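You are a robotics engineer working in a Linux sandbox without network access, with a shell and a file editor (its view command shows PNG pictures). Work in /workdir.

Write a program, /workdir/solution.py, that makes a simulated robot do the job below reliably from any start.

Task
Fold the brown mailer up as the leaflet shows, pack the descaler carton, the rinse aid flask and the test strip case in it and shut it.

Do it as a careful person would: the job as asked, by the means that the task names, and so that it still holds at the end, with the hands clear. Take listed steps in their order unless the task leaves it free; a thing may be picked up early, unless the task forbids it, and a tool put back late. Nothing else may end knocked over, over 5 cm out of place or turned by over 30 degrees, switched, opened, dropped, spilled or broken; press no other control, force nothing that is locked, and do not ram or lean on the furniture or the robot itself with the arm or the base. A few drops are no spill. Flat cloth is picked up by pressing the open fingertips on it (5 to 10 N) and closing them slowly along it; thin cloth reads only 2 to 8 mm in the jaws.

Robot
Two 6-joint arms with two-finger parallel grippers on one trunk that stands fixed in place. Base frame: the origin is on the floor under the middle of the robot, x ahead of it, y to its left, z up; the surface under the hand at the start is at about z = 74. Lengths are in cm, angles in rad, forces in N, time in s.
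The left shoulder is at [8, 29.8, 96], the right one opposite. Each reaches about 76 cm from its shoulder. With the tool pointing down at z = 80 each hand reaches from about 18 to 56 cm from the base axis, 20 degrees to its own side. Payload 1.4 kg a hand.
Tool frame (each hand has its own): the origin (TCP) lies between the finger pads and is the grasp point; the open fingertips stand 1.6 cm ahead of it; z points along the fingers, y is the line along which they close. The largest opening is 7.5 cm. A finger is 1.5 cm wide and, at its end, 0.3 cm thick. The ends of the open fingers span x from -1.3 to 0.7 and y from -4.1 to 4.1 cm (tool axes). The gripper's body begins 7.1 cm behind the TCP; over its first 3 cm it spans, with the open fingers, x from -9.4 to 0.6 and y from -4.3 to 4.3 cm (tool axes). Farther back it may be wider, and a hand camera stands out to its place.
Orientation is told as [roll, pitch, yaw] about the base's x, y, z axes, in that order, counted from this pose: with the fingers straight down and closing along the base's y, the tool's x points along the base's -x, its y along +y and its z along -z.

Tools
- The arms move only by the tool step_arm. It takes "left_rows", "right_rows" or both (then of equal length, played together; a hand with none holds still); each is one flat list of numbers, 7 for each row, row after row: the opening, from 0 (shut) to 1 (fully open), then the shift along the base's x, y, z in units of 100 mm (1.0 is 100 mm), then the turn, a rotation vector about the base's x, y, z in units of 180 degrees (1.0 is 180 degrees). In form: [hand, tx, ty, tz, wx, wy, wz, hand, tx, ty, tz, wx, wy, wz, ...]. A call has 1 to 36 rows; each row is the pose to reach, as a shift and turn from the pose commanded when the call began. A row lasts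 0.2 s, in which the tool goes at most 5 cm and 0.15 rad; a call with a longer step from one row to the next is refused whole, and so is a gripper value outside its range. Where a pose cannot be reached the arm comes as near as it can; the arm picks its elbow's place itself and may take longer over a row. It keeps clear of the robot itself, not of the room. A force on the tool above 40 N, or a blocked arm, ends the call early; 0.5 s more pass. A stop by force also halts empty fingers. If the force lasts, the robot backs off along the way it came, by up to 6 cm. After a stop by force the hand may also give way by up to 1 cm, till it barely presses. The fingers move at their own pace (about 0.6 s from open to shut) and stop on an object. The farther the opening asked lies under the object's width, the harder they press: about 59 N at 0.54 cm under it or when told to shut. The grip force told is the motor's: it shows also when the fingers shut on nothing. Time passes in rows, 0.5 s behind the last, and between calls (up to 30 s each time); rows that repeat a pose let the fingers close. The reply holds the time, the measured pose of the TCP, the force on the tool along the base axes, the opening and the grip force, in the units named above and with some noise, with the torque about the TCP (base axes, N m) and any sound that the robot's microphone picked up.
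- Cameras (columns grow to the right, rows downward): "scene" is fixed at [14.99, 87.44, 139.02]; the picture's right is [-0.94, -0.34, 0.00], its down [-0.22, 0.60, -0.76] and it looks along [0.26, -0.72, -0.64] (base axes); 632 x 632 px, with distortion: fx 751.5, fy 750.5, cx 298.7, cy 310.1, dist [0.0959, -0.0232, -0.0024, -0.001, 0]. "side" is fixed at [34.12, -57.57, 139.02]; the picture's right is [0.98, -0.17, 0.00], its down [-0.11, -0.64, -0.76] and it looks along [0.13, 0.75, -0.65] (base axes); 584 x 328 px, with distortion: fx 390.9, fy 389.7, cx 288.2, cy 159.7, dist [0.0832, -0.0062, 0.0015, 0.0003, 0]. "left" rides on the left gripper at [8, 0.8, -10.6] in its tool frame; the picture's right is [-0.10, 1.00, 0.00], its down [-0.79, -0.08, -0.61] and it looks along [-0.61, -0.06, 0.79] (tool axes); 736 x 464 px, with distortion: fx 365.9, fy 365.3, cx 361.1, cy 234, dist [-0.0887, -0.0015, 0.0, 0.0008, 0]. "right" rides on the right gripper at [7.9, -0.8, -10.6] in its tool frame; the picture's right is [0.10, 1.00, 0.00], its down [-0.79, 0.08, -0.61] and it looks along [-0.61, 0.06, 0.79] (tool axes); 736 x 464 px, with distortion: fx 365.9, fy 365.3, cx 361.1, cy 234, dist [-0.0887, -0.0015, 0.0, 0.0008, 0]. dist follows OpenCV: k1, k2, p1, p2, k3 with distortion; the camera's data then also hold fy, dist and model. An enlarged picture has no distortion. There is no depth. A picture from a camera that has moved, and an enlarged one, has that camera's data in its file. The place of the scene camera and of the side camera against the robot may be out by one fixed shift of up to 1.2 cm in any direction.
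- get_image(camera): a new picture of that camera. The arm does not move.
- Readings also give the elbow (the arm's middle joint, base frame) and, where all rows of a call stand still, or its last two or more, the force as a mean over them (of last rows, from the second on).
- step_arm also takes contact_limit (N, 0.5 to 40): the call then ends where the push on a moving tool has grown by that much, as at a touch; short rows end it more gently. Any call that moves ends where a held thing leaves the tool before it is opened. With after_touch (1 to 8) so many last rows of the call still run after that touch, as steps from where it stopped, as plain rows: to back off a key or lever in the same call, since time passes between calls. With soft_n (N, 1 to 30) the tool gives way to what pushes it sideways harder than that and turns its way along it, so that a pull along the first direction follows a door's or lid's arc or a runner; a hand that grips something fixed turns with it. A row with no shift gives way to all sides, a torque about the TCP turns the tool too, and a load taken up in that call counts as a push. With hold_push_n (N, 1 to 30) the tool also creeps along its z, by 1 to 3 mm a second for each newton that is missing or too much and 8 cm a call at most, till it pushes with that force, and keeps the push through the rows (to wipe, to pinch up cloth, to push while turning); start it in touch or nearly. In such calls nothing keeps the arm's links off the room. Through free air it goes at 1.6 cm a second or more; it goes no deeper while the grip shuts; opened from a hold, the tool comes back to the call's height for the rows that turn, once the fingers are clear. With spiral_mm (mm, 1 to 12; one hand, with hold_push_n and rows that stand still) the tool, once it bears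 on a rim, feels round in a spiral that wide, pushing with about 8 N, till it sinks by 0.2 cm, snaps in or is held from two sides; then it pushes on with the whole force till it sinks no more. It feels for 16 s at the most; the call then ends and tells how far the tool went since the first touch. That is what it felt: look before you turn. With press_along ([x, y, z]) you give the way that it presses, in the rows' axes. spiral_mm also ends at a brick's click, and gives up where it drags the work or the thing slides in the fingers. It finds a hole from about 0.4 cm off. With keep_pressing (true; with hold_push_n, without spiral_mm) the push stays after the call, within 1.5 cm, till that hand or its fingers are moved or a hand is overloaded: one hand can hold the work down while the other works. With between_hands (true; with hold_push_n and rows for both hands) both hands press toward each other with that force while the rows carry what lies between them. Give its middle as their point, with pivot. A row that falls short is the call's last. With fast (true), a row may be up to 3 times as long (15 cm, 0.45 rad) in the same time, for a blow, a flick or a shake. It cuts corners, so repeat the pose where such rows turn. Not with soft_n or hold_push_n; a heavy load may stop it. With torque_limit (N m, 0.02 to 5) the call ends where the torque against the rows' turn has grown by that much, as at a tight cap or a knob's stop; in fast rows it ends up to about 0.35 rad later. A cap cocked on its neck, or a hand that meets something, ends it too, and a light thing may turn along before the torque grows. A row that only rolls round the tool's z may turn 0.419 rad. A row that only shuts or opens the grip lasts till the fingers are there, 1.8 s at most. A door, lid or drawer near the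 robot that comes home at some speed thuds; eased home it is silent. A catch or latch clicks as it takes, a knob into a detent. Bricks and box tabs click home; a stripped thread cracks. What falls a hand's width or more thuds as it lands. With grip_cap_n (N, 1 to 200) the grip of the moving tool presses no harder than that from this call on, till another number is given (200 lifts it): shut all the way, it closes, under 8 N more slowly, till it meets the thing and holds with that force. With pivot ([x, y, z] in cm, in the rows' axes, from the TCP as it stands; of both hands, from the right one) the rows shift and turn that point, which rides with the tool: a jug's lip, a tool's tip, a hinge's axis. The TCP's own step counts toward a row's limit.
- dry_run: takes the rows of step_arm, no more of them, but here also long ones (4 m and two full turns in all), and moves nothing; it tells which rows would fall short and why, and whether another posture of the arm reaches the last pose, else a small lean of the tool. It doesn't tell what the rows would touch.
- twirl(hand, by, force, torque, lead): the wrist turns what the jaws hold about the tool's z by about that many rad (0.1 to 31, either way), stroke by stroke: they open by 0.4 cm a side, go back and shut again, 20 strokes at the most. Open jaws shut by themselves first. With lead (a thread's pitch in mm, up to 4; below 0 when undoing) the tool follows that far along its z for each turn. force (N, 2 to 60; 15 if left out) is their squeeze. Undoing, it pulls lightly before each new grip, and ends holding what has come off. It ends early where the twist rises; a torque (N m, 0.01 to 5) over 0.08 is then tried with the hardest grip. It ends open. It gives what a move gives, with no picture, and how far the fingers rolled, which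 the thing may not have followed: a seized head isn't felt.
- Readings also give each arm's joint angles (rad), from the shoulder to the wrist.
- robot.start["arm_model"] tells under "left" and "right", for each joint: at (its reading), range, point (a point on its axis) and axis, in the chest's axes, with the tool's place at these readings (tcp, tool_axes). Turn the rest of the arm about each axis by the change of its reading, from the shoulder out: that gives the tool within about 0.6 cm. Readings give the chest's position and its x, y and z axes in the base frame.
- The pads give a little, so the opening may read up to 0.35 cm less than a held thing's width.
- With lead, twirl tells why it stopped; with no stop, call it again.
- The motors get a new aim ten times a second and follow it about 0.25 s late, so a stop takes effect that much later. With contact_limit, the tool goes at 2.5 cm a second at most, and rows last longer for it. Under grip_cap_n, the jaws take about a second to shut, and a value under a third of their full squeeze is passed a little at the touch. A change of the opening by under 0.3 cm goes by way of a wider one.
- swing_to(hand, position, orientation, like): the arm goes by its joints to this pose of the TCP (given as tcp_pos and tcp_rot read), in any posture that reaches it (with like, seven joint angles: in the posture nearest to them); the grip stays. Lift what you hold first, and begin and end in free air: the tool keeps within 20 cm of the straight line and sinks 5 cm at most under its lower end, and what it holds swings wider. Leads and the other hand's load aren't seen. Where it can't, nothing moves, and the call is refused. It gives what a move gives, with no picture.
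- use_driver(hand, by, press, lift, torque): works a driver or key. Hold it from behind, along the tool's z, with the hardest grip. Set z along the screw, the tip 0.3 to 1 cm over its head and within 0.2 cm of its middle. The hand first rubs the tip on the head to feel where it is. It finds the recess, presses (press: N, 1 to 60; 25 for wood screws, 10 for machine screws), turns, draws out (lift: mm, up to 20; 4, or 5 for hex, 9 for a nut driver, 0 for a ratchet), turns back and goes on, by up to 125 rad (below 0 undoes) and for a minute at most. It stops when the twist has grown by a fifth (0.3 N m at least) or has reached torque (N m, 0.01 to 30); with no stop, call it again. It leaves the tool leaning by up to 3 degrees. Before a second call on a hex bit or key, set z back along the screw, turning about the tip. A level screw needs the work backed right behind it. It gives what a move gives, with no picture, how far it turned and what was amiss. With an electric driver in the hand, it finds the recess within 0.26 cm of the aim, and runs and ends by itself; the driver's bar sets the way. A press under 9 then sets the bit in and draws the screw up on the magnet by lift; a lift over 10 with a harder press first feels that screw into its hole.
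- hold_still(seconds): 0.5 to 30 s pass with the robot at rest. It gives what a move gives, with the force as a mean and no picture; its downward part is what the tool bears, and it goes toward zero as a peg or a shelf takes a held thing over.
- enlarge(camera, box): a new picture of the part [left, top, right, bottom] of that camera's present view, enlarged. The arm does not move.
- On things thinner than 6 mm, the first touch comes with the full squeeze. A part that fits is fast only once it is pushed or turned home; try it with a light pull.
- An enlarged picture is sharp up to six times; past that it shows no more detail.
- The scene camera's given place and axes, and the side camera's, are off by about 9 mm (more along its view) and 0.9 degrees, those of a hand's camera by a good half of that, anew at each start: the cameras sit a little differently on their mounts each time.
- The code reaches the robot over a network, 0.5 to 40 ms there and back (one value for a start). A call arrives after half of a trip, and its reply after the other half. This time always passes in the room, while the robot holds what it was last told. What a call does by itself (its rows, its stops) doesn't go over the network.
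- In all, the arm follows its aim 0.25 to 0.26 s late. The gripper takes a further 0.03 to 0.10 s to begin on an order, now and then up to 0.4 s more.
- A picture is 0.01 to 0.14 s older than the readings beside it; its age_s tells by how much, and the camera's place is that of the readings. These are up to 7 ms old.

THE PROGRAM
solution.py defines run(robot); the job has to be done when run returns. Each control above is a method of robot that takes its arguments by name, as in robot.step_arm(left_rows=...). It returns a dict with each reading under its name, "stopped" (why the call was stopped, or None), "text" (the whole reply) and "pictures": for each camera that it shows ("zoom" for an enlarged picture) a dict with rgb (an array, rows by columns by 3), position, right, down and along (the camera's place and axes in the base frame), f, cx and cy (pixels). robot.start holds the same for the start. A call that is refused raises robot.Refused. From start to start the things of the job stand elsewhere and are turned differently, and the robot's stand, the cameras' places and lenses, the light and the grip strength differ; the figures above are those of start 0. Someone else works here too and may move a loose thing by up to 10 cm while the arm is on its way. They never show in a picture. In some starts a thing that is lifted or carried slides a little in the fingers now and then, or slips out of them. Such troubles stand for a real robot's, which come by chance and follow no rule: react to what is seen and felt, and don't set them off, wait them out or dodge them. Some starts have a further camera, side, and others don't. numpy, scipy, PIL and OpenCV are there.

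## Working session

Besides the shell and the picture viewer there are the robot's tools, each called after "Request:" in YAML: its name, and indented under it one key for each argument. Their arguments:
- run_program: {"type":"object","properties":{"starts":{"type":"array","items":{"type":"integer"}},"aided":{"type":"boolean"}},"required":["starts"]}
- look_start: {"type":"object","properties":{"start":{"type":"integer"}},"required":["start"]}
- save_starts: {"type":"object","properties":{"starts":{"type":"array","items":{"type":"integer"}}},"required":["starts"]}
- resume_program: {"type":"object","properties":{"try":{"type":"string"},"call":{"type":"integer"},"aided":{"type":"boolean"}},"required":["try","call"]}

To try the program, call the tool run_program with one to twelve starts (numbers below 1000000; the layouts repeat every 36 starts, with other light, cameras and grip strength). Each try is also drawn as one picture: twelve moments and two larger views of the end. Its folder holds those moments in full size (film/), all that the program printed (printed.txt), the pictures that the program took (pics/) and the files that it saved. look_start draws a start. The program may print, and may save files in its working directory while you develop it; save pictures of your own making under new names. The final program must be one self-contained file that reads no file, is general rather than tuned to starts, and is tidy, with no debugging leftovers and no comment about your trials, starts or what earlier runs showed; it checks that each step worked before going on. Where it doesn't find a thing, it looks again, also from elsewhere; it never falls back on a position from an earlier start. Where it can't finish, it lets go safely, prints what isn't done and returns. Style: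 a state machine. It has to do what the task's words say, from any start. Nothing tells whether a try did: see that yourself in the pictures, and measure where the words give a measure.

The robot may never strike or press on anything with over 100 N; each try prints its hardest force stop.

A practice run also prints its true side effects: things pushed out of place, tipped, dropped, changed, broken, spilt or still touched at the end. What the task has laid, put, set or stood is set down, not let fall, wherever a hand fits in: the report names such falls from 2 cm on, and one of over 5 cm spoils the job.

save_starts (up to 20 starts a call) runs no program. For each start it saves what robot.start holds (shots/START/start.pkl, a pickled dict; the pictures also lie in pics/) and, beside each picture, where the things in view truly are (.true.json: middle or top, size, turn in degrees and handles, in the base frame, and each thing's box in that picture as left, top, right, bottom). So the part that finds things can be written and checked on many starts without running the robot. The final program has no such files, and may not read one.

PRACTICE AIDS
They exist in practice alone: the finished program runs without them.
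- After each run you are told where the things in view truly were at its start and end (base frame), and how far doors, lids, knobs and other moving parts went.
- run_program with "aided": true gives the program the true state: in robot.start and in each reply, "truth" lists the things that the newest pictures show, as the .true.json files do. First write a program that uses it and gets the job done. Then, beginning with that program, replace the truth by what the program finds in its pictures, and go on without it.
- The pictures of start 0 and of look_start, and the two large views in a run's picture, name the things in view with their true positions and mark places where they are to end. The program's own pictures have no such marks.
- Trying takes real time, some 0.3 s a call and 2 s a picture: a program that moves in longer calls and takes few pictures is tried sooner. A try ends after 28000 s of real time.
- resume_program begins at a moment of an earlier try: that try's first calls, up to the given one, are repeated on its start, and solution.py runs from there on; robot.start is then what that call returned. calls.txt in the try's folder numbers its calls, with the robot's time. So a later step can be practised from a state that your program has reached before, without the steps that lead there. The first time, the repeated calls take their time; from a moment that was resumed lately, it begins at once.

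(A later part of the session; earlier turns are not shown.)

Request:
run_program:
  starts: [148,149,150,151,152,153,154,155,156,157,158,159]

```text
start 148: the program ran to its end; ended at 914 s after 528 calls; force stops 0; side effects: none; picture: runs/101_start148/film.png
truly, at the start (base frame, cm): brown mailer middle [41.3, -7.1, 74.1], turned -96.0 degrees; descaler carton middle [66.6, -27.4, 74.9], turned 160.0 degrees; brown mailer inside top [41.7, -7.2, 74.3], turned -96.0 degrees; rinse aid flask middle [38.1, 27.7, 75.0], turned 13.0 degrees; test strip case middle [53.6, -32.5, 74.8], turned 150.0 degrees; brown mailer left front ear middle [34.0, 5.7, 74.1], turned to -0.0 degrees (shut 90.0, open 0.0); brown mailer right front ear middle [31.4, -18.0, 74.1], turned to -0.0 degrees (shut 90.0, open 0.0); brown mailer left wall top middle [43.2, 9.9, 74.1], turned to 0.0 degrees (shut 90.0, open 0.0); brown mailer left outer wall middle [42.8, 6.1, 74.1], turned to -0.0 degrees (shut 90.0, open 0.0); brown mailer right outer wall middle [39.9, -20.3, 74.1], turned to -0.0 degrees (shut 90.0, open 0.0); brown mailer right wall top middle [39.5, -24.1, 74.1], turned to 0.0 degrees (shut 90.0, open 0.0); brown mailer left inner wall middle [43.6, 13.6, 74.1], turned to 0.0 degrees (shut 90.0, open 0.0); brown mailer right inner wall middle [39.0, -27.8, 74.1], turned to 0.0 degrees (shut 90.0, open 0.0); brown mailer front wall middle [32.6, -6.1, 74.1], turned to 0.0 degrees (shut 90.0, open 0.0); brown mailer right back ear middle [48.7, -19.9, 74.1], turned to 0.0 degrees (shut 90.0, open 0.0); brown mailer left back ear middle [51.3, 3.7, 74.1], turned to 0.0 degrees (shut 90.0, open 0.0)
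truly, at the end (base frame, cm): brown mailer middle [37.6, 6.6, 74.1], turned -11.0 degrees; descaler carton middle [37.9, 6.8, 75.2], turned -13.0 degrees; rinse aid flask middle [38.2, 6.6, 77.1], turned -10.0 degrees; test strip case middle [38.0, 6.8, 78.9], turned -12.0 degrees; brown mailer left wall top middle [28.3, 8.4, 81.1], turned to 82.0 degrees (shut 90.0, open 0.0); brown mailer left back ear middle [28.9, 11.5, 77.6], turned to 89.5 degrees (shut 90.0, open 0.0); brown mailer left lid wing middle [29.7, 8.8, 78.3], turned to 101.6 degrees (shut 90.0, open 0.0); brown mailer lid middle [37.7, 7.1, 80.8], turned to 95.4 degrees (shut 90.0, open 0.0); brown mailer back wall middle [38.7, 12.0, 77.6], turned to 87.1 degrees (shut 90.0, open 0.0); brown mailer left inner wall middle [28.6, 8.3, 77.8], turned to 97.3 degrees (shut 90.0, open 0.0); brown mailer left outer wall middle [27.9, 8.5, 77.6], turned to 89.6 degrees (shut 90.0, open 0.0); brown mailer left front ear middle [27.6, 5.1, 77.7], turned to 89.4 degrees (shut 90.0, open 0.0); brown mailer right wall top middle [46.9, 4.7, 81.1], turned to 84.5 degrees (shut 90.0, open 0.0); brown mailer tuck flap middle [36.6, 1.7, 77.5], turned to 83.6 degrees (shut 90.0, open 0.0); brown mailer front wall middle [36.5, 0.9, 77.5], turned to 83.1 degrees (shut 90.0, open 0.0); brown mailer right lid wing middle [46.0, 5.5, 78.3], turned to 96.5 degrees (shut 90.0, open 0.0)
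truly, parts that move: brown mailer left front ear turns from 90 (shut) to 0 (open) degrees: -0 at the start, -19.3 to 155.1 on the way, 89.4 at the end; brown mailer right front ear turns from 90 (shut) to 0 (open) degrees: -0 at the start, -19.3 to 155 on the way, 89.5 at the end; brown mailer left wall top turns from 90 (shut) to 0 (open) degrees: 0 at the start, -1.3 to 99.9 on the way, 82 at the end; brown mailer left outer wall turns from 90 (shut) to 0 (open) degrees: -0 at the start, -0.8 to 90.4 on the way, 89.6 at the end; brown mailer right outer wall turns from 90 (shut) to 0 (open) degrees: -0 at the start, -2.7 to 90.4 on the way, 89.6 at the end; brown mailer right wall top turns from 90 (shut) to 0 (open) degrees: 0 at the start, -0.8 to 98.7 on the way, 84.5 at the end; brown mailer left inner wall turns from 90 (shut) to 0 (open) degrees: 0 at the start, 0 to 108.7 on the way, 97.3 at the end; brown mailer right inner wall turns from 90 (shut) to 0 (open) degrees: 0 at the start, 0 to 108.5 on the way, 94.8 at the end
The mailer is packed and shut.

start 149: the program ran to its end; ended at 1141 s after 634 calls; force stops 0; side effects: none; picture: runs/101_start149/film.png
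truly, at the start (base frame, cm): brown mailer middle [42.0, -16.5, 74.1], turned -94.0 degrees; descaler carton middle [52.0, -37.9, 74.9], turned 28.0 degrees; brown mailer inside top [42.4, -16.5, 74.3], turned -94.0 degrees; rinse aid flask middle [65.3, 17.0, 75.0], turned -40.0 degrees; test strip case middle [64.9, -38.4, 74.8], turned 87.0 degrees; brown mailer left front ear middle [34.2, -4.0, 74.1], turned to -0.0 degrees (shut 90.0, open 0.0); brown mailer left outer wall middle [43.0, -3.2, 74.1], turned to -0.0 degrees (shut 90.0, open 0.0); brown mailer left wall top middle [43.3, 0.6, 74.1], turned to 0.0 degrees (shut 90.0, open 0.0); brown mailer front wall middle [33.2, -15.8, 74.1], turned to 0.0 degrees (shut 90.0, open 0.0); brown mailer left inner wall middle [43.6, 4.3, 74.1], turned to 0.0 degrees (shut 90.0, open 0.0); brown mailer left back ear middle [51.6, -5.3, 74.1], turned to 0.0 degrees (shut 90.0, open 0.0); brown mailer right front ear middle [32.5, -27.7, 74.1], turned to -0.0 degrees (shut 90.0, open 0.0); brown mailer right inner wall middle [40.5, -37.2, 74.1], turned to 0.0 degrees (shut 90.0, open 0.0); brown mailer back wall middle [50.9, -17.1, 74.1], turned to -0.0 degrees (shut 90.0, open 0.0); brown mailer right wall top middle [40.8, -33.5, 74.1], turned to 0.0 degrees (shut 90.0, open 0.0); brown mailer right outer wall middle [41.1, -29.8, 74.1], turned to -0.0 degrees (shut 90.0, open 0.0)
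truly, at the end (base frame, cm): brown mailer middle [38.9, 9.5, 74.1], turned -9.0 degrees; descaler carton middle [39.0, 9.3, 75.2], turned 172.0 degrees; brown mailer inside top [38.9, 9.9, 74.3], turned -9.0 degrees; rinse aid flask middle [39.3, 9.5, 77.1], turned -4.0 degrees; test strip case middle [39.5, 9.8, 78.9], turned 170.0 degrees; brown mailer left wall top middle [29.4, 10.9, 81.1], turned to 81.9 degrees (shut 90.0, open 0.0); brown mailer left back ear middle [29.9, 13.9, 77.5], turned to 89.5 degrees (shut 90.0, open 0.0); brown mailer left lid wing middle [30.8, 11.1, 78.3], turned to 101.4 degrees (shut 90.0, open 0.0); brown mailer lid middle [38.9, 9.8, 80.8], turned to 93.3 degrees (shut 90.0, open 0.0); brown mailer left inner wall middle [29.8, 10.9, 77.8], turned to 97.4 degrees (shut 90.0, open 0.0); brown mailer left outer wall middle [29.1, 11.0, 77.6], turned to 89.6 degrees (shut 90.0, open 0.0); brown mailer back wall middle [39.7, 14.9, 77.6], turned to 89.3 degrees (shut 90.0, open 0.0); brown mailer left front ear middle [29.0, 7.7, 77.6], turned to 89.5 degrees (shut 90.0, open 0.0); brown mailer tuck flap middle [38.1, 4.5, 77.5], turned to 86.1 degrees (shut 90.0, open 0.0); brown mailer right wall top middle [48.3, 8.1, 81.1], turned to 84.6 degrees (shut 90.0, open 0.0); brown mailer front wall middle [38.0, 3.9, 77.6], turned to 85.8 degrees (shut 90.0, open 0.0)
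truly, parts that move: brown mailer left front ear turns from 90 (shut) to 0 (open) degrees: -0 at the start, -19.6 to 154.8 on the way, 89.5 at the end; brown mailer left outer wall turns from 90 (shut) to 0 (open) degrees: -0 at the start, -3.8 to 90.4 on the way, 89.6 at the end; brown mailer left wall top turns from 90 (shut) to 0 (open) degrees: 0 at the start, -1.2 to 98.7 on the way, 81.9 at the end; brown mailer front wall turns from 90 (shut) to 0 (open) degrees: 0 at the start, 0 to 143.7 on the way, 85.8 at the end; brown mailer left inner wall turns from 90 (shut) to 0 (open) degrees: 0 at the start, 0 to 112.4 on the way, 97.4 at the end; brown mailer left back ear turns from 90 (shut) to 0 (open) degrees: 0 at the start, -28.1 to 150.2 on the way, 89.5 at the end; brown mailer right front ear turns from 90 (shut) to 0 (open) degrees: -0 at the start, -19.6 to 154.9 on the way, 89.5 at the end; brown mailer right inner wall turns from 90 (shut) to 0 (open) degrees: 0 at the start, 0 to 108.9 on the way, 94.8 at the end
pack descaler carton: an arm was stopped
shift rinse aid flask: an arm was stopped
The mailer is packed and shut.

start 150: the program ran to its end; ended at 997 s after 556 calls; force stops 0; side effects: none; picture: runs/101_start150/film.png
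truly, at the start (base frame, cm): brown mailer middle [33.0, 20.7, 74.1], turned -132.0 degrees; descaler carton middle [33.8, -8.4, 74.9], turned 7.0 degrees; brown mailer inside top [33.3, 20.4, 74.3], turned -132.0 degrees; rinse aid flask middle [33.9, 48.3, 75.0], turned -6.0 degrees; test strip case middle [51.6, -11.7, 74.8], turned -180.0 degrees; linen caddy middle [43.8, -43.4, 76.0], turned 0.0 degrees; brown mailer front wall middle [26.5, 26.6, 74.1], turned to 0.0 degrees (shut 90.0, open 0.0); brown mailer left front ear middle [34.6, 35.3, 74.1], turned to -0.0 degrees (shut 90.0, open 0.0); brown mailer left outer wall middle [42.0, 30.5, 74.1], turned to -0.0 degrees (shut 90.0, open 0.0); brown mailer left wall top middle [44.5, 33.3, 74.1], turned to 0.0 degrees (shut 90.0, open 0.0); brown mailer back wall middle [39.6, 14.7, 74.1], turned to -0.0 degrees (shut 90.0, open 0.0); brown mailer left back ear middle [47.5, 23.6, 74.1], turned to 0.0 degrees (shut 90.0, open 0.0); brown mailer left inner wall middle [47.0, 36.1, 74.1], turned to 0.0 degrees (shut 90.0, open 0.0); brown mailer right front ear middle [18.6, 17.7, 74.1], turned to -0.0 degrees (shut 90.0, open 0.0); brown mailer right outer wall middle [24.1, 10.8, 74.1], turned to -0.0 degrees (shut 90.0, open 0.0); brown mailer right back ear middle [31.5, 6.0, 74.1], turned to 0.0 degrees (shut 90.0, open 0.0)
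truly, at the end (base frame, cm): brown mailer middle [38.9, 7.3, 74.1], turned -14.0 degrees; descaler carton middle [38.8, 7.7, 75.2], turned 166.0 degrees; brown mailer inside top [39.0, 7.6, 74.3], turned -14.0 degrees; rinse aid flask middle [39.7, 7.7, 77.1], turned -11.0 degrees; test strip case middle [39.0, 7.8, 78.9], turned 166.0 degrees; brown mailer left wall top middle [29.7, 9.6, 81.1], turned to 83.1 degrees (shut 90.0, open 0.0); brown mailer left back ear middle [30.4, 12.6, 77.5], turned to 89.5 degrees (shut 90.0, open 0.0); brown mailer left lid wing middle [31.0, 9.7, 78.3], turned to 100.8 degrees (shut 90.0, open 0.0); brown mailer left inner wall middle [30.0, 9.5, 77.7], turned to 96.3 degrees (shut 90.0, open 0.0); brown mailer left outer wall middle [29.3, 9.7, 77.6], turned to 89.6 degrees (shut 90.0, open 0.0); brown mailer lid middle [39.0, 7.5, 80.8], turned to 93.7 degrees (shut 90.0, open 0.0); brown mailer back wall middle [40.2, 12.6, 77.6], turned to 88.9 degrees (shut 90.0, open 0.0); brown mailer left front ear middle [28.9, 6.5, 77.6], turned to 89.5 degrees (shut 90.0, open 0.0); brown mailer tuck flap middle [37.6, 2.4, 77.5], turned to 85.7 degrees (shut 90.0, open 0.0); brown mailer right wall top middle [48.1, 4.9, 81.1], turned to 85.4 degrees (shut 90.0, open 0.0); brown mailer front wall middle [37.5, 1.8, 77.6], turned to 85.8 degrees (shut 90.0, open 0.0)
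truly, parts that move: brown mailer front wall turns from 90 (shut) to 0 (open) degrees: 0 at the start, 0 to 141 on the way, 85.8 at the end; brown mailer left front ear turns from 90 (shut) to 0 (open) degrees: -0 at the start, -12.4 to 154.5 on the way, 89.5 at the end; brown mailer left outer wall turns from 90 (shut) to 0 (open) degrees: -0 at the start, -0.7 to 90.4 on the way, 89.6 at the end; brown mailer left wall top turns from 90 (shut) to 0 (open) degrees: 0 at the start, -1.3 to 99.7 on the way, 83.1 at the end; brown mailer back wall turns from 90 (shut) to 0 (open) degrees: -0 at the start, -0.9 to 145.4 on the way, 88.9 at the end; brown mailer left back ear turns from 90 (shut) to 0 (open) degrees: 0 at the start, -24.4 to 149.6 on the way, 89.5 at the end; brown mailer left inner wall turns from 90 (shut) to 0 (open) degrees: 0 at the start, 0 to 111.7 on the way, 96.3 at the end; brown mailer right front ear turns from 90 (shut) to 0 (open) degrees: -0 at the start, -12.4 to 154.7 on the way, 89.5 at the end
pack test strip case: the test strip case is not in the jaws
pack test strip case: the test strip case lies elsewhere now
The mailer is packed and shut.

start 151: the program ran to its end; ended at 969 s after 557 calls; force stops 1, the hardest at 40 N; side effects: none; picture: runs/101_start151/film.png
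truly, at the start (base frame, cm): brown mailer middle [36.3, 6.9, 74.1], turned -83.0 degrees; descaler carton middle [30.7, -24.2, 74.9], turned -39.0 degrees; brown mailer inside top [36.7, 7.0, 74.3], turned -83.0 degrees; rinse aid flask middle [34.3, 41.3, 75.0], turned -22.0 degrees; test strip case middle [52.2, -18.2, 74.8], turned 65.0 degrees; brown mailer left wall top middle [34.1, 23.9, 74.1], turned to 0.0 degrees (shut 90.0, open 0.0); brown mailer left outer wall middle [34.6, 20.1, 74.1], turned to -0.0 degrees (shut 90.0, open 0.0); brown mailer left inner wall middle [33.7, 27.6, 74.1], turned to 0.0 degrees (shut 90.0, open 0.0); brown mailer right front ear middle [29.1, -6.0, 74.1], turned to -0.0 degrees (shut 90.0, open 0.0); brown mailer right wall top middle [38.4, -10.0, 74.1], turned to 0.0 degrees (shut 90.0, open 0.0); brown mailer left front ear middle [26.2, 17.6, 74.1], turned to -0.0 degrees (shut 90.0, open 0.0); brown mailer right inner wall middle [38.9, -13.7, 74.1], turned to 0.0 degrees (shut 90.0, open 0.0); brown mailer right outer wall middle [37.9, -6.3, 74.1], turned to -0.0 degrees (shut 90.0, open 0.0); brown mailer left back ear middle [43.4, 19.8, 74.1], turned to 0.0 degrees (shut 90.0, open 0.0); brown mailer front wall middle [27.5, 5.8, 74.1], turned to 0.0 degrees (shut 90.0, open 0.0); brown mailer right back ear middle [46.4, -3.8, 74.1], turned to 0.0 degrees (shut 90.0, open 0.0)
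truly, at the end (base frame, cm): brown mailer middle [38.4, 10.2, 74.1], turned -10.0 degrees; descaler carton middle [38.1, 10.3, 75.2], turned 170.0 degrees; brown mailer inside top [38.5, 10.5, 74.3], turned -10.0 degrees; rinse aid flask middle [39.1, 10.4, 77.1], turned -10.0 degrees; test strip case middle [38.8, 9.7, 78.9], turned 168.0 degrees; brown mailer left wall top middle [29.0, 11.9, 81.1], turned to 82.2 degrees (shut 90.0, open 0.0); brown mailer left back ear middle [29.6, 15.0, 77.6], turned to 89.5 degrees (shut 90.0, open 0.0); brown mailer left lid wing middle [30.5, 12.2, 78.3], turned to 101.6 degrees (shut 90.0, open 0.0); brown mailer lid middle [38.5, 10.6, 80.8], turned to 94.9 degrees (shut 90.0, open 0.0); brown mailer left inner wall middle [29.4, 11.8, 77.7], turned to 97.1 degrees (shut 90.0, open 0.0); brown mailer left outer wall middle [28.7, 11.9, 77.6], turned to 89.6 degrees (shut 90.0, open 0.0); brown mailer back wall middle [39.4, 15.6, 77.6], turned to 87.6 degrees (shut 90.0, open 0.0); brown mailer left front ear middle [28.4, 8.5, 77.7], turned to 89.6 degrees (shut 90.0, open 0.0); brown mailer right wall top middle [47.8, 8.4, 81.1], turned to 83.8 degrees (shut 90.0, open 0.0); brown mailer tuck flap middle [37.5, 5.3, 77.5], turned to 84.2 degrees (shut 90.0, open 0.0); brown mailer front wall middle [37.3, 4.4, 77.5], turned to 82.8 degrees (shut 90.0, open 0.0)
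truly, parts that move: brown mailer left wall top turns from 90 (shut) to 0 (open) degrees: 0 at the start, -1 to 98.7 on the way, 82.2 at the end; brown mailer left outer wall turns from 90 (shut) to 0 (open) degrees: -0 at the start, -0.9 to 90.6 on the way, 89.6 at the end; brown mailer left inner wall turns from 90 (shut) to 0 (open) degrees: 0 at the start, 0 to 109.9 on the way, 97.1 at the end; brown mailer right front ear turns from 90 (shut) to 0 (open) degrees: -0 at the start, -7.7 to 155.3 on the way, 89.7 at the end; brown mailer right wall top turns from 90 (shut) to 0 (open) degrees: 0 at the start, -1.2 to 97.9 on the way, 83.8 at the end; brown mailer left front ear turns from 90 (shut) to 0 (open) degrees: -0 at the start, -7.7 to 154.7 on the way, 89.6 at the end; brown mailer right inner wall turns from 90 (shut) to 0 (open) degrees: 0 at the start, -0.1 to 109.2 on the way, 95.6 at the end; brown mailer right outer wall turns from 90 (shut) to 0 (open) degrees: -0 at the start, -0.6 to 90.6 on the way, 89.6 at the end
crank: an arm was stopped
The mailer is packed and shut.

start 152: the program ran to its end; ended at 1011 s after 559 calls; force stops 0; side effects: none; picture: runs/101_start152/film.png
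truly, at the start (base frame, cm): brown mailer middle [34.9, -5.0, 74.1], turned -48.0 degrees; descaler carton middle [20.5, -22.8, 74.9], turned 27.0 degrees; brown mailer inside top [35.2, -4.8, 74.3], turned -48.0 degrees; rinse aid flask middle [39.8, 31.2, 75.0], turned 75.0 degrees; test strip case middle [31.2, -31.1, 74.8], turned 55.0 degrees; brown mailer left outer wall middle [26.0, 4.9, 74.1], turned to -0.0 degrees (shut 90.0, open 0.0); brown mailer left wall top middle [23.5, 7.7, 74.1], turned to 0.0 degrees (shut 90.0, open 0.0); brown mailer right front ear middle [36.3, -19.7, 74.1], turned to -0.0 degrees (shut 90.0, open 0.0); brown mailer left back ear middle [33.5, 9.6, 74.1], turned to 0.0 degrees (shut 90.0, open 0.0); brown mailer left inner wall middle [21.0, 10.5, 74.1], turned to 0.0 degrees (shut 90.0, open 0.0); brown mailer left front ear middle [20.5, -2.0, 74.1], turned to -0.0 degrees (shut 90.0, open 0.0); brown mailer front wall middle [28.3, -10.9, 74.1], turned to 0.0 degrees (shut 90.0, open 0.0); brown mailer right outer wall middle [43.8, -15.0, 74.1], turned to -0.0 degrees (shut 90.0, open 0.0); brown mailer right wall top middle [46.3, -17.8, 74.1], turned to 0.0 degrees (shut 90.0, open 0.0); brown mailer back wall middle [41.5, 0.9, 74.1], turned to -0.0 degrees (shut 90.0, open 0.0); brown mailer right inner wall middle [48.8, -20.6, 74.1], turned to 0.0 degrees (shut 90.0, open 0.0)
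truly, at the end (base frame, cm): brown mailer middle [38.8, 9.7, 74.1], turned -9.0 degrees; brown mailer inside top [38.8, 10.1, 74.3], turned -9.0 degrees; rinse aid flask middle [39.5, 9.7, 77.1], turned -9.0 degrees; brown mailer left wall top middle [29.4, 11.1, 81.1], turned to 83.1 degrees (shut 90.0, open 0.0); brown mailer left back ear middle [29.9, 14.2, 77.6], turned to 89.5 degrees (shut 90.0, open 0.0); brown mailer left lid wing middle [30.8, 11.5, 78.3], turned to 101.4 degrees (shut 90.0, open 0.0); brown mailer lid middle [38.9, 10.1, 80.8], turned to 95.1 degrees (shut 90.0, open 0.0); brown mailer left inner wall middle [29.7, 11.1, 77.7], turned to 96.2 degrees (shut 90.0, open 0.0); brown mailer left outer wall middle [29.0, 11.2, 77.6], turned to 89.6 degrees (shut 90.0, open 0.0); brown mailer back wall middle [39.6, 15.1, 77.6], turned to 87.4 degrees (shut 90.0, open 0.0); brown mailer left front ear middle [28.9, 7.9, 77.6], turned to 89.5 degrees (shut 90.0, open 0.0); brown mailer tuck flap middle [38.0, 4.8, 77.5], turned to 84.0 degrees (shut 90.0, open 0.0); brown mailer right wall top middle [48.2, 8.2, 81.1], turned to 83.0 degrees (shut 90.0, open 0.0); brown mailer front wall middle [37.9, 4.1, 77.6], turned to 85.9 degrees (shut 90.0, open 0.0); brown mailer right lid wing middle [47.2, 9.0, 78.3], turned to 96.4 degrees (shut 90.0, open 0.0); brown mailer right back ear middle [48.7, 11.3, 77.6], turned to 89.5 degrees (shut 90.0, open 0.0)
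truly, parts that move: brown mailer left outer wall turns from 90 (shut) to 0 (open) degrees: -0 at the start, -3.2 to 90.4 on the way, 89.6 at the end; brown mailer left wall top turns from 90 (shut) to 0 (open) degrees: 0 at the start, -1.2 to 98.6 on the way, 83.1 at the end; brown mailer right front ear turns from 90 (shut) to 0 (open) degrees: -0 at the start, -22.3 to 154.6 on the way, 89.5 at the end; brown mailer left back ear turns from 90 (shut) to 0 (open) degrees: 0 at the start, -12.4 to 149.6 on the way, 89.5 at the end; brown mailer left inner wall turns from 90 (shut) to 0 (open) degrees: 0 at the start, 0 to 111.5 on the way, 96.2 at the end; brown mailer left front ear turns from 90 (shut) to 0 (open) degrees: -0 at the start, -22.3 to 155.1 on the way, 89.5 at the end; brown mailer front wall turns from 90 (shut) to 0 (open) degrees: 0 at the start, 0 to 144.6 on the way, 85.9 at the end; brown mailer right outer wall turns from 90 (shut) to 0 (open) degrees: -0 at the start, -3.3 to 90.4 on the way, 89.6 at the end
crank: an arm was stopped
The mailer is packed and shut.

start 153: the program ran to its end; ended at 957 s after 552 calls; force stops 0; side effects: none; picture: runs/101_start153/film.png
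truly, at the start (base frame, cm): brown mailer middle [46.0, 9.1, 74.1], turned -107.0 degrees; descaler carton middle [31.1, -25.0, 74.9], turned -106.0 degrees; brown mailer inside top [46.4, 8.9, 74.3], turned -107.0 degrees; rinse aid flask middle [46.9, 36.9, 75.0], turned 166.0 degrees; test strip case middle [60.1, -18.8, 74.8], turned -113.0 degrees; brown mailer right inner wall middle [39.9, -10.9, 74.2], turned to -0.0 degrees (shut 90.0, open 0.0); brown mailer right wall top middle [41.0, -7.3, 74.2], turned to -0.0 degrees (shut 90.0, open 0.0); brown mailer right front ear middle [34.2, 0.2, 74.1], turned to -0.0 degrees (shut 90.0, open 0.0); brown mailer right outer wall middle [42.1, -3.7, 74.2], turned to 0.0 degrees (shut 90.0, open 0.0); brown mailer front wall middle [37.5, 11.6, 74.1], turned to 0.0 degrees (shut 90.0, open 0.0); brown mailer left front ear middle [41.1, 23.0, 74.1], turned to -0.0 degrees (shut 90.0, open 0.0); brown mailer right back ear middle [50.9, -4.9, 74.1], turned to 0.0 degrees (shut 90.0, open 0.0); brown mailer left outer wall middle [49.9, 21.8, 74.1], turned to 0.0 degrees (shut 90.0, open 0.0); brown mailer left wall top middle [51.0, 25.4, 74.2], turned to -0.0 degrees (shut 90.0, open 0.0); brown mailer left inner wall middle [52.0, 29.0, 74.2], turned to -0.0 degrees (shut 90.0, open 0.0); brown mailer right lid wing middle [59.5, -6.8, 74.2], turned to 0.0 degrees (shut 90.0, open 0.0)
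truly, at the end (base frame, cm): brown mailer middle [40.5, 8.7, 74.1], turned -10.0 degrees; descaler carton middle [40.0, 9.2, 75.2], turned -10.0 degrees; brown mailer inside top [40.5, 9.1, 74.3], turned -10.0 degrees; rinse aid flask middle [39.5, 9.8, 77.1], turned 171.0 degrees; test strip case middle [40.4, 9.4, 78.9], turned -13.0 degrees; brown mailer left wall top middle [31.1, 10.5, 81.1], turned to 81.8 degrees (shut 90.0, open 0.0); brown mailer left back ear middle [31.7, 13.7, 77.6], turned to 89.5 degrees (shut 90.0, open 0.0); brown mailer left lid wing middle [32.6, 11.1, 78.3], turned to 101.7 degrees (shut 90.0, open 0.0); brown mailer lid middle [40.6, 9.4, 80.8], turned to 97.1 degrees (shut 90.0, open 0.0); brown mailer left inner wall middle [31.5, 10.4, 77.8], turned to 97.5 degrees (shut 90.0, open 0.0); brown mailer left outer wall middle [30.8, 10.5, 77.6], turned to 89.6 degrees (shut 90.0, open 0.0); brown mailer back wall middle [41.5, 14.3, 77.6], turned to 85.4 degrees (shut 90.0, open 0.0); brown mailer left front ear middle [30.5, 7.3, 77.6], turned to 89.5 degrees (shut 90.0, open 0.0); brown mailer tuck flap middle [39.6, 4.0, 77.5], turned to 81.8 degrees (shut 90.0, open 0.0); brown mailer right wall top middle [49.8, 7.0, 81.1], turned to 82.9 degrees (shut 90.0, open 0.0); brown mailer front wall middle [39.4, 3.2, 77.6], turned to 86.1 degrees (shut 90.0, open 0.0)
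truly, parts that move: brown mailer right inner wall turns from 90 (shut) to 0 (open) degrees: -0 at the start, -0 to 111.3 on the way, 96.5 at the end; brown mailer right wall top turns from 90 (shut) to 0 (open) degrees: -0 at the start, -0.9 to 98.8 on the way, 82.9 at the end; brown mailer right front ear turns from 90 (shut) to 0 (open) degrees: -0 at the start, -23.7 to 155.4 on the way, 89.5 at the end; brown mailer right outer wall turns from 90 (shut) to 0 (open) degrees: 0 at the start, -2.4 to 90.4 on the way, 89.6 at the end; brown mailer front wall turns from 90 (shut) to 0 (open) degrees: 0 at the start, 0 to 145.2 on the way, 86.1 at the end; brown mailer left front ear turns from 90 (shut) to 0 (open) degrees: -0 at the start, -23.7 to 154.4 on the way, 89.5 at the end; brown mailer right back ear turns from 90 (shut) to 0 (open) degrees: 0 at the start, -25.1 to 149 on the way, 89.4 at the end; brown mailer left outer wall turns from 90 (shut) to 0 (open) degrees: 0 at the start, -4 to 90.4 on the way, 89.6 at the end
shift descaler carton: an arm was stopped
The mailer is packed and shut.

start 154: the program ran to its end; ended at 1069 s after 590 calls; force stops 0; side effects: none; picture: runs/101_start154/film.png
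truly, at the start (base frame, cm): brown mailer middle [29.0, 6.7, 74.1], turned -83.0 degrees; descaler carton middle [28.5, -24.9, 74.9], turned 146.0 degrees; brown mailer inside top [29.4, 6.8, 74.3], turned -83.0 degrees; rinse aid flask middle [46.2, 30.4, 75.0], turned -116.0 degrees; test strip case middle [42.8, -18.0, 74.8], turned -68.0 degrees; brown mailer right wall top middle [31.1, -10.2, 74.1], turned to 0.0 degrees (shut 90.0, open 0.0); brown mailer left back ear middle [36.1, 19.6, 74.1], turned to 0.0 degrees (shut 90.0, open 0.0); brown mailer right outer wall middle [30.6, -6.5, 74.1], turned to -0.0 degrees (shut 90.0, open 0.0); brown mailer right inner wall middle [31.6, -13.9, 74.1], turned to 0.0 degrees (shut 90.0, open 0.0); brown mailer left outer wall middle [27.3, 19.9, 74.1], turned to -0.0 degrees (shut 90.0, open 0.0); brown mailer back wall middle [37.8, 7.9, 74.1], turned to -0.0 degrees (shut 90.0, open 0.0); brown mailer left lid wing middle [44.9, 20.1, 74.1], turned to 0.0 degrees (shut 90.0, open 0.0); brown mailer right back ear middle [39.1, -4.0, 74.1], turned to 0.0 degrees (shut 90.0, open 0.0); brown mailer right front ear middle [21.8, -6.2, 74.1], turned to -0.0 degrees (shut 90.0, open 0.0); brown mailer left wall top middle [26.8, 23.7, 74.1], turned to 0.0 degrees (shut 90.0, open 0.0); brown mailer lid middle [46.4, 9.0, 74.1], turned to -0.0 degrees (shut 90.0, open 0.0)
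truly, at the end (base frame, cm): brown mailer middle [39.0, 7.1, 74.1], turned -13.0 degrees; descaler carton middle [38.8, 7.3, 75.2], turned -13.0 degrees; brown mailer inside top [39.1, 7.5, 74.3], turned -13.0 degrees; rinse aid flask middle [38.6, 7.3, 77.1], turned 166.0 degrees; test strip case middle [39.2, 7.2, 78.9], turned 166.0 degrees; brown mailer left wall top middle [29.7, 9.2, 81.1], turned to 80.9 degrees (shut 90.0, open 0.0); brown mailer left back ear middle [30.4, 12.2, 77.5], turned to 89.5 degrees (shut 90.0, open 0.0); brown mailer left lid wing middle [31.0, 9.3, 78.3], turned to 98.9 degrees (shut 90.0, open 0.0); brown mailer lid middle [39.1, 7.4, 80.8], turned to 93.1 degrees (shut 90.0, open 0.0); brown mailer left inner wall middle [30.1, 9.1, 77.8], turned to 98.5 degrees (shut 90.0, open 0.0); brown mailer left outer wall middle [29.4, 9.3, 77.6], turned to 89.6 degrees (shut 90.0, open 0.0); brown mailer back wall middle [40.2, 12.4, 77.6], turned to 89.4 degrees (shut 90.0, open 0.0); brown mailer left front ear middle [29.0, 6.0, 77.6], turned to 89.5 degrees (shut 90.0, open 0.0); brown mailer right wall top middle [48.3, 5.1, 81.1], turned to 84.4 degrees (shut 90.0, open 0.0); brown mailer tuck flap middle [37.9, 2.2, 77.5], turned to 86.3 degrees (shut 90.0, open 0.0); brown mailer front wall middle [37.8, 1.6, 77.6], turned to 85.4 degrees (shut 90.0, open 0.0)
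truly, parts that move: brown mailer right wall top turns from 90 (shut) to 0 (open) degrees: 0 at the start, -0.8 to 97.5 on the way, 84.4 at the end; brown mailer left back ear turns from 90 (shut) to 0 (open) degrees: 0 at the start, -28.3 to 148.8 on the way, 89.5 at the end; brown mailer right outer wall turns from 90 (shut) to 0 (open) degrees: -0 at the start, -6.4 to 90.4 on the way, 89.6 at the end; brown mailer right inner wall turns from 90 (shut) to 0 (open) degrees: 0 at the start, 0 to 105.8 on the way, 95 at the end; brown mailer left outer wall turns from 90 (shut) to 0 (open) degrees: -0 at the start, -1.1 to 90.4 on the way, 89.6 at the end; brown mailer back wall turns from 90 (shut) to 0 (open) degrees: -0 at the start, -0.1 to 147.3 on the way, 89.4 at the end; brown mailer left lid wing turns from 90 (shut) to 0 (open) degrees: 0 at the start, 0 to 165.4 on the way, 98.9 at the end; brown mailer right back ear turns from 90 (shut) to 0 (open) degrees: 0 at the start, -28.3 to 148.9 on the way, 89.5 at the end
The mailer is packed and shut.

start 155: the program ran to its end; ended at 1061 s after 614 calls; force stops 0; side effects: none; picture: runs/101_start155/film.png
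truly, at the start (base frame, cm): brown mailer middle [42.9, 7.0, 74.1], turned 98.0 degrees; descaler carton middle [33.2, -30.1, 74.9], turned -22.0 degrees; brown mailer inside top [42.5, 7.0, 74.3], turned 98.0 degrees; rinse aid flask middle [30.2, 25.1, 75.0], turned 117.0 degrees; test strip case middle [62.8, -15.9, 74.8], turned 179.0 degrees; brown mailer right back ear middle [32.6, 17.5, 74.1], turned to 0.0 degrees (shut 90.0, open 0.0); brown mailer left back ear middle [36.0, -6.0, 74.1], turned to 0.0 degrees (shut 90.0, open 0.0); brown mailer left lid wing middle [27.2, -6.7, 74.1], turned to 0.0 degrees (shut 90.0, open 0.0); brown mailer right lid wing middle [24.0, 15.6, 74.1], turned to 0.0 degrees (shut 90.0, open 0.0); brown mailer back wall middle [34.2, 5.7, 74.1], turned to -0.0 degrees (shut 90.0, open 0.0); brown mailer lid middle [25.6, 4.5, 74.1], turned to -0.0 degrees (shut 90.0, open 0.0); brown mailer right outer wall middle [41.0, 20.2, 74.1], turned to -0.0 degrees (shut 90.0, open 0.0); brown mailer left wall top middle [45.4, -9.9, 74.1], turned to 0.0 degrees (shut 90.0, open 0.0); brown mailer left outer wall middle [44.9, -6.1, 74.1], turned to -0.0 degrees (shut 90.0, open 0.0); brown mailer left inner wall middle [46.0, -13.6, 74.1], turned to 0.0 degrees (shut 90.0, open 0.0); brown mailer right wall top middle [40.4, 23.9, 74.1], turned to 0.0 degrees (shut 90.0, open 0.0)
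truly, at the end (base frame, cm): brown mailer middle [37.7, 7.1, 74.1], turned -9.0 degrees; descaler carton middle [38.1, 7.3, 75.2], turned 171.0 degrees; brown mailer inside top [37.7, 7.5, 74.3], turned -9.0 degrees; rinse aid flask middle [36.8, 7.3, 77.1], turned 168.0 degrees; test strip case middle [38.5, 7.4, 78.9], turned -8.0 degrees; brown mailer left wall top middle [28.3, 8.5, 81.1], turned to 82.1 degrees (shut 90.0, open 0.0); brown mailer left back ear middle [28.7, 11.6, 77.6], turned to 89.5 degrees (shut 90.0, open 0.0); brown mailer left lid wing middle [29.7, 8.9, 78.3], turned to 101.8 degrees (shut 90.0, open 0.0); brown mailer back wall middle [38.5, 12.6, 77.6], turned to 87.1 degrees (shut 90.0, open 0.0); brown mailer lid middle [37.8, 7.6, 80.8], turned to 95.4 degrees (shut 90.0, open 0.0); brown mailer left inner wall middle [28.6, 8.4, 77.8], turned to 97.3 degrees (shut 90.0, open 0.0); brown mailer left outer wall middle [27.9, 8.5, 77.6], turned to 89.6 degrees (shut 90.0, open 0.0); brown mailer left front ear middle [27.8, 5.1, 77.7], turned to 89.4 degrees (shut 90.0, open 0.0); brown mailer right wall top middle [47.1, 5.6, 81.1], turned to 78.3 degrees (shut 90.0, open 0.0); brown mailer front wall middle [36.8, 1.3, 77.5], turned to 83.2 degrees (shut 90.0, open 0.0); brown mailer tuck flap middle [37.0, 2.2, 77.5], turned to 83.7 degrees (shut 90.0, open 0.0)
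truly, parts that move: brown mailer right back ear turns from 90 (shut) to 0 (open) degrees: 0 at the start, -27.8 to 149.3 on the way, 89.5 at the end; brown mailer left back ear turns from 90 (shut) to 0 (open) degrees: 0 at the start, -27.8 to 149.8 on the way, 89.5 at the end; brown mailer left lid wing turns from 90 (shut) to 0 (open) degrees: 0 at the start, 0 to 172 on the way, 101.8 at the end; brown mailer right lid wing turns from 90 (shut) to 0 (open) degrees: 0 at the start, 0 to 172 on the way, 96.4 at the end; brown mailer back wall turns from 90 (shut) to 0 (open) degrees: -0 at the start, -0.1 to 146.6 on the way, 87.1 at the end; brown mailer lid turns from 90 (shut) to 0 (open) degrees: -0 at the start, -137.4 to 95.4 on the way, 95.4 at the end; brown mailer right outer wall turns from 90 (shut) to 0 (open) degrees: -0 at the start, -1.1 to 90.5 on the way, 89.7 at the end; brown mailer left wall top turns from 90 (shut) to 0 (open) degrees: 0 at the start, -0.9 to 95.4 on the way, 82.1 at the end
pack rinse aid flask: an arm was stopped
pack rinse aid flask: an arm was stopped
The mailer is packed and shut.

start 156: the program ran to its end; ended at 889 s after 493 calls; force stops 0; side effects: none; picture: runs/101_start156/film.png
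truly, at the start (base frame, cm): brown mailer middle [44.6, -1.5, 74.1], turned -93.0 degrees; descaler carton middle [46.8, -32.6, 74.9], turned 79.0 degrees; brown mailer inside top [45.0, -1.5, 74.3], turned -93.0 degrees; rinse aid flask middle [38.9, 33.2, 75.0], turned -144.0 degrees; test strip case middle [35.9, -31.5, 74.8], turned -9.0 degrees; brown mailer left front ear middle [36.6, 10.9, 74.1], turned to -0.0 degrees (shut 90.0, open 0.0); brown mailer right front ear middle [35.3, -12.8, 74.1], turned to -0.0 degrees (shut 90.0, open 0.0); brown mailer front wall middle [35.8, -1.0, 74.1], turned to 0.0 degrees (shut 90.0, open 0.0); brown mailer right inner wall middle [43.4, -22.2, 74.1], turned to 0.0 degrees (shut 90.0, open 0.0); brown mailer right wall top middle [43.6, -18.5, 74.1], turned to 0.0 degrees (shut 90.0, open 0.0); brown mailer right outer wall middle [43.9, -14.7, 74.1], turned to -0.0 degrees (shut 90.0, open 0.0); brown mailer left outer wall middle [45.4, 11.8, 74.1], turned to -0.0 degrees (shut 90.0, open 0.0); brown mailer left wall top middle [45.6, 15.6, 74.1], turned to 0.0 degrees (shut 90.0, open 0.0); brown mailer left inner wall middle [45.8, 19.3, 74.1], turned to 0.0 degrees (shut 90.0, open 0.0); brown mailer right back ear middle [52.6, -13.8, 74.1], turned to 0.0 degrees (shut 90.0, open 0.0); brown mailer left back ear middle [54.0, 9.9, 74.1], turned to 0.0 degrees (shut 90.0, open 0.0)
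truly, at the end (base frame, cm): brown mailer middle [37.9, 7.6, 74.1], turned -8.0 degrees; descaler carton middle [38.3, 7.9, 75.2], turned 170.0 degrees; brown mailer inside top [37.9, 8.0, 74.3], turned -8.0 degrees; rinse aid flask middle [36.7, 7.8, 77.1], turned 171.0 degrees; test strip case middle [38.3, 7.9, 78.9], turned 171.0 degrees; brown mailer left wall top middle [28.5, 9.0, 81.1], turned to 83.4 degrees (shut 90.0, open 0.0); brown mailer left back ear middle [28.9, 12.0, 77.5], turned to 89.5 degrees (shut 90.0, open 0.0); brown mailer left lid wing middle [29.8, 9.2, 78.3], turned to 101.7 degrees (shut 90.0, open 0.0); brown mailer lid middle [37.9, 7.8, 80.8], turned to 93.3 degrees (shut 90.0, open 0.0); brown mailer back wall middle [38.7, 13.0, 77.6], turned to 89.2 degrees (shut 90.0, open 0.0); brown mailer left inner wall middle [28.8, 8.9, 77.7], turned to 96.0 degrees (shut 90.0, open 0.0); brown mailer left outer wall middle [28.1, 9.0, 77.6], turned to 89.6 degrees (shut 90.0, open 0.0); brown mailer left front ear middle [28.0, 5.6, 77.7], turned to 89.6 degrees (shut 90.0, open 0.0); brown mailer right wall top middle [47.3, 6.2, 81.1], turned to 83.8 degrees (shut 90.0, open 0.0); brown mailer tuck flap middle [37.1, 2.6, 77.5], turned to 86.0 degrees (shut 90.0, open 0.0); brown mailer front wall middle [37.0, 1.8, 77.5], turned to 82.9 degrees (shut 90.0, open 0.0)
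truly, parts that move: brown mailer left front ear turns from 90 (shut) to 0 (open) degrees: -0 at the start, -22.9 to 155.6 on the way, 89.6 at the end; brown mailer right front ear turns from 90 (shut) to 0 (open) degrees: -0 at the start, -22.9 to 154.5 on the way, 89.6 at the end; brown mailer front wall turns from 90 (shut) to 0 (open) degrees: 0 at the start, 0 to 144.9 on the way, 82.9 at the end; brown mailer right inner wall turns from 90 (shut) to 0 (open) degrees: 0 at the start, 0 to 111.8 on the way, 95.6 at the end; brown mailer right wall top turns from 90 (shut) to 0 (open) degrees: 0 at the start, -0.9 to 100.4 on the way, 83.8 at the end; brown mailer right outer wall turns from 90 (shut) to 0 (open) degrees: -0 at the start, -3.4 to 90.4 on the way, 89.6 at the end; brown mailer left outer wall turns from 90 (shut) to 0 (open) degrees: -0 at the start, -5.6 to 90.4 on the way, 89.6 at the end; brown mailer left wall top turns from 90 (shut) to 0 (open) degrees: 0 at the start, -1.2 to 100.5 on the way, 83.4 at the end
The mailer is packed and shut.

start 157: the program ran to its end; ended at 1051 s after 609 calls; force stops 0; side effects: none; picture: runs/101_start157/film.png
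truly, at the start (base frame, cm): brown mailer middle [31.9, 0.5, 74.1], turned -106.0 degrees; descaler carton middle [33.0, -30.4, 74.9], turned 86.0 degrees; brown mailer inside top [32.2, 0.4, 74.3], turned -106.0 degrees; rinse aid flask middle [53.9, 22.6, 75.0], turned -38.0 degrees; test strip case middle [52.5, -23.0, 74.8], turned 13.0 degrees; brown mailer left outer wall middle [35.6, 13.3, 74.1], turned to -0.0 degrees (shut 90.0, open 0.0); brown mailer left front ear middle [26.9, 14.4, 74.1], turned to -0.0 degrees (shut 90.0, open 0.0); brown mailer right inner wall middle [26.0, -19.5, 74.1], turned to 0.0 degrees (shut 90.0, open 0.0); brown mailer left wall top middle [36.7, 16.9, 74.1], turned to 0.0 degrees (shut 90.0, open 0.0); brown mailer right wall top middle [27.0, -15.9, 74.1], turned to 0.0 degrees (shut 90.0, open 0.0); brown mailer right back ear middle [36.9, -13.4, 74.1], turned to 0.0 degrees (shut 90.0, open 0.0); brown mailer right outer wall middle [28.1, -12.3, 74.1], turned to -0.0 degrees (shut 90.0, open 0.0); brown mailer left inner wall middle [37.7, 20.5, 74.1], turned to 0.0 degrees (shut 90.0, open 0.0); brown mailer front wall middle [23.4, 3.0, 74.1], turned to 0.0 degrees (shut 90.0, open 0.0); brown mailer left back ear middle [43.6, 9.4, 74.1], turned to 0.0 degrees (shut 90.0, open 0.0); brown mailer right lid wing middle [45.5, -15.2, 74.1], turned to 0.0 degrees (shut 90.0, open 0.0)
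truly, at the end (base frame, cm): brown mailer middle [38.9, 7.3, 74.1], turned -10.0 degrees; descaler carton middle [39.2, 7.5, 75.2], turned -11.0 degrees; brown mailer inside top [39.0, 7.7, 74.3], turned -10.0 degrees; rinse aid flask middle [38.0, 8.1, 77.1], turned 169.0 degrees; test strip case middle [39.1, 7.8, 78.9], turned 171.0 degrees; brown mailer left wall top middle [29.5, 9.0, 81.1], turned to 81.5 degrees (shut 90.0, open 0.0); brown mailer left back ear middle [30.1, 12.0, 77.5], turned to 89.5 degrees (shut 90.0, open 0.0); brown mailer left lid wing middle [30.9, 9.1, 78.3], turned to 101.7 degrees (shut 90.0, open 0.0); brown mailer lid middle [38.9, 7.5, 80.8], turned to 92.9 degrees (shut 90.0, open 0.0); brown mailer left inner wall middle [29.9, 8.9, 77.8], turned to 97.9 degrees (shut 90.0, open 0.0); brown mailer left outer wall middle [29.2, 9.1, 77.6], turned to 89.6 degrees (shut 90.0, open 0.0); brown mailer back wall middle [39.9, 12.6, 77.6], turned to 89.6 degrees (shut 90.0, open 0.0); brown mailer left front ear middle [28.9, 5.6, 77.7], turned to 89.5 degrees (shut 90.0, open 0.0); brown mailer right wall top middle [48.2, 5.5, 81.1], turned to 83.3 degrees (shut 90.0, open 0.0); brown mailer tuck flap middle [38.0, 2.3, 77.5], turned to 86.4 degrees (shut 90.0, open 0.0); brown mailer front wall middle [37.8, 1.5, 77.5], turned to 83.1 degrees (shut 90.0, open 0.0)
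truly, parts that move: brown mailer left outer wall turns from 90 (shut) to 0 (open) degrees: -0 at the start, -0.8 to 90.4 on the way, 89.6 at the end; brown mailer left front ear turns from 90 (shut) to 0 (open) degrees: -0 at the start, -21.1 to 154.5 on the way, 89.5 at the end; brown mailer right inner wall turns from 90 (shut) to 0 (open) degrees: 0 at the start, -0.1 to 112.4 on the way, 96 at the end; brown mailer left wall top turns from 90 (shut) to 0 (open) degrees: 0 at the start, -1.3 to 98.5 on the way, 81.5 at the end; brown mailer right wall top turns from 90 (shut) to 0 (open) degrees: 0 at the start, -1.2 to 99.7 on the way, 83.3 at the end; brown mailer right back ear turns from 90 (shut) to 0 (open) degrees: 0 at the start, -22.9 to 149.4 on the way, 89.5 at the end; brown mailer right outer wall turns from 90 (shut) to 0 (open) degrees: -0 at the start, -2.8 to 90.4 on the way, 89.6 at the end; brown mailer left inner wall turns from 90 (shut) to 0 (open) degrees: 0 at the start, 0 to 110.9 on the way, 97.9 at the end
shift descaler carton: the descaler carton lies elsewhere now
shift descaler carton: an arm was stopped
The mailer is packed and shut.

start 158: the program ran to its end; ended at 954 s after 528 calls; force stops 0; side effects: none; picture: runs/101_start158/film.png
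truly, at the start (base frame, cm): brown mailer middle [54.8, -8.6, 74.1], turned 56.0 degrees; descaler carton middle [40.0, -39.2, 74.9], turned -177.0 degrees; brown mailer inside top [54.5, -8.4, 74.3], turned 56.0 degrees; rinse aid flask middle [54.9, 28.8, 75.0], turned -37.0 degrees; test strip case middle [72.6, -19.0, 74.8], turned 13.0 degrees; brown mailer tuck flap middle [33.3, 5.7, 74.1], turned to -0.0 degrees (shut 90.0, open 0.0); brown mailer lid middle [40.2, 1.1, 74.1], turned to -0.0 degrees (shut 90.0, open 0.0); brown mailer right lid wing middle [46.5, 10.5, 74.1], turned to 0.0 degrees (shut 90.0, open 0.0); brown mailer left lid wing middle [34.0, -8.3, 74.1], turned to 0.0 degrees (shut 90.0, open 0.0); brown mailer left inner wall middle [43.3, -25.9, 74.1], turned to 0.0 degrees (shut 90.0, open 0.0); brown mailer left back ear middle [41.0, -13.7, 74.1], turned to 0.0 degrees (shut 90.0, open 0.0); brown mailer left wall top middle [45.3, -22.8, 74.1], turned to 0.0 degrees (shut 90.0, open 0.0); brown mailer back wall middle [47.5, -3.7, 74.1], turned to -0.0 degrees (shut 90.0, open 0.0); brown mailer left outer wall middle [47.4, -19.7, 74.1], turned to -0.0 degrees (shut 90.0, open 0.0); brown mailer right back ear middle [54.2, 6.1, 74.1], turned to 0.0 degrees (shut 90.0, open 0.0); brown mailer left front ear middle [55.5, -23.3, 74.1], turned to -0.0 degrees (shut 90.0, open 0.0)
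truly, at the end (base frame, cm): brown mailer middle [39.0, 7.6, 74.1], turned -8.0 degrees; descaler carton middle [39.4, 8.4, 75.2], turned -8.0 degrees; brown mailer inside top [39.0, 8.0, 74.3], turned -8.0 degrees; rinse aid flask middle [39.9, 7.7, 77.1], turned -8.0 degrees; test strip case middle [39.9, 8.1, 78.9], turned 170.0 degrees; brown mailer left wall top middle [29.5, 9.0, 81.1], turned to 83.4 degrees (shut 90.0, open 0.0); brown mailer left back ear middle [30.0, 12.2, 77.6], turned to 89.4 degrees (shut 90.0, open 0.0); brown mailer left lid wing middle [31.0, 9.6, 78.3], turned to 101.7 degrees (shut 90.0, open 0.0); brown mailer lid middle [39.1, 8.3, 80.8], turned to 97.1 degrees (shut 90.0, open 0.0); brown mailer back wall middle [39.8, 13.3, 77.6], turned to 85.4 degrees (shut 90.0, open 0.0); brown mailer left inner wall middle [29.9, 8.9, 77.7], turned to 95.9 degrees (shut 90.0, open 0.0); brown mailer left outer wall middle [29.2, 9.0, 77.6], turned to 89.6 degrees (shut 90.0, open 0.0); brown mailer left front ear middle [29.1, 5.6, 77.7], turned to 89.4 degrees (shut 90.0, open 0.0); brown mailer right wall top middle [48.4, 6.3, 81.1], turned to 83.1 degrees (shut 90.0, open 0.0); brown mailer tuck flap middle [38.3, 2.9, 77.5], turned to 81.8 degrees (shut 90.0, open 0.0); brown mailer right lid wing middle [47.4, 7.3, 78.3], turned to 96.7 degrees (shut 90.0, open 0.0)
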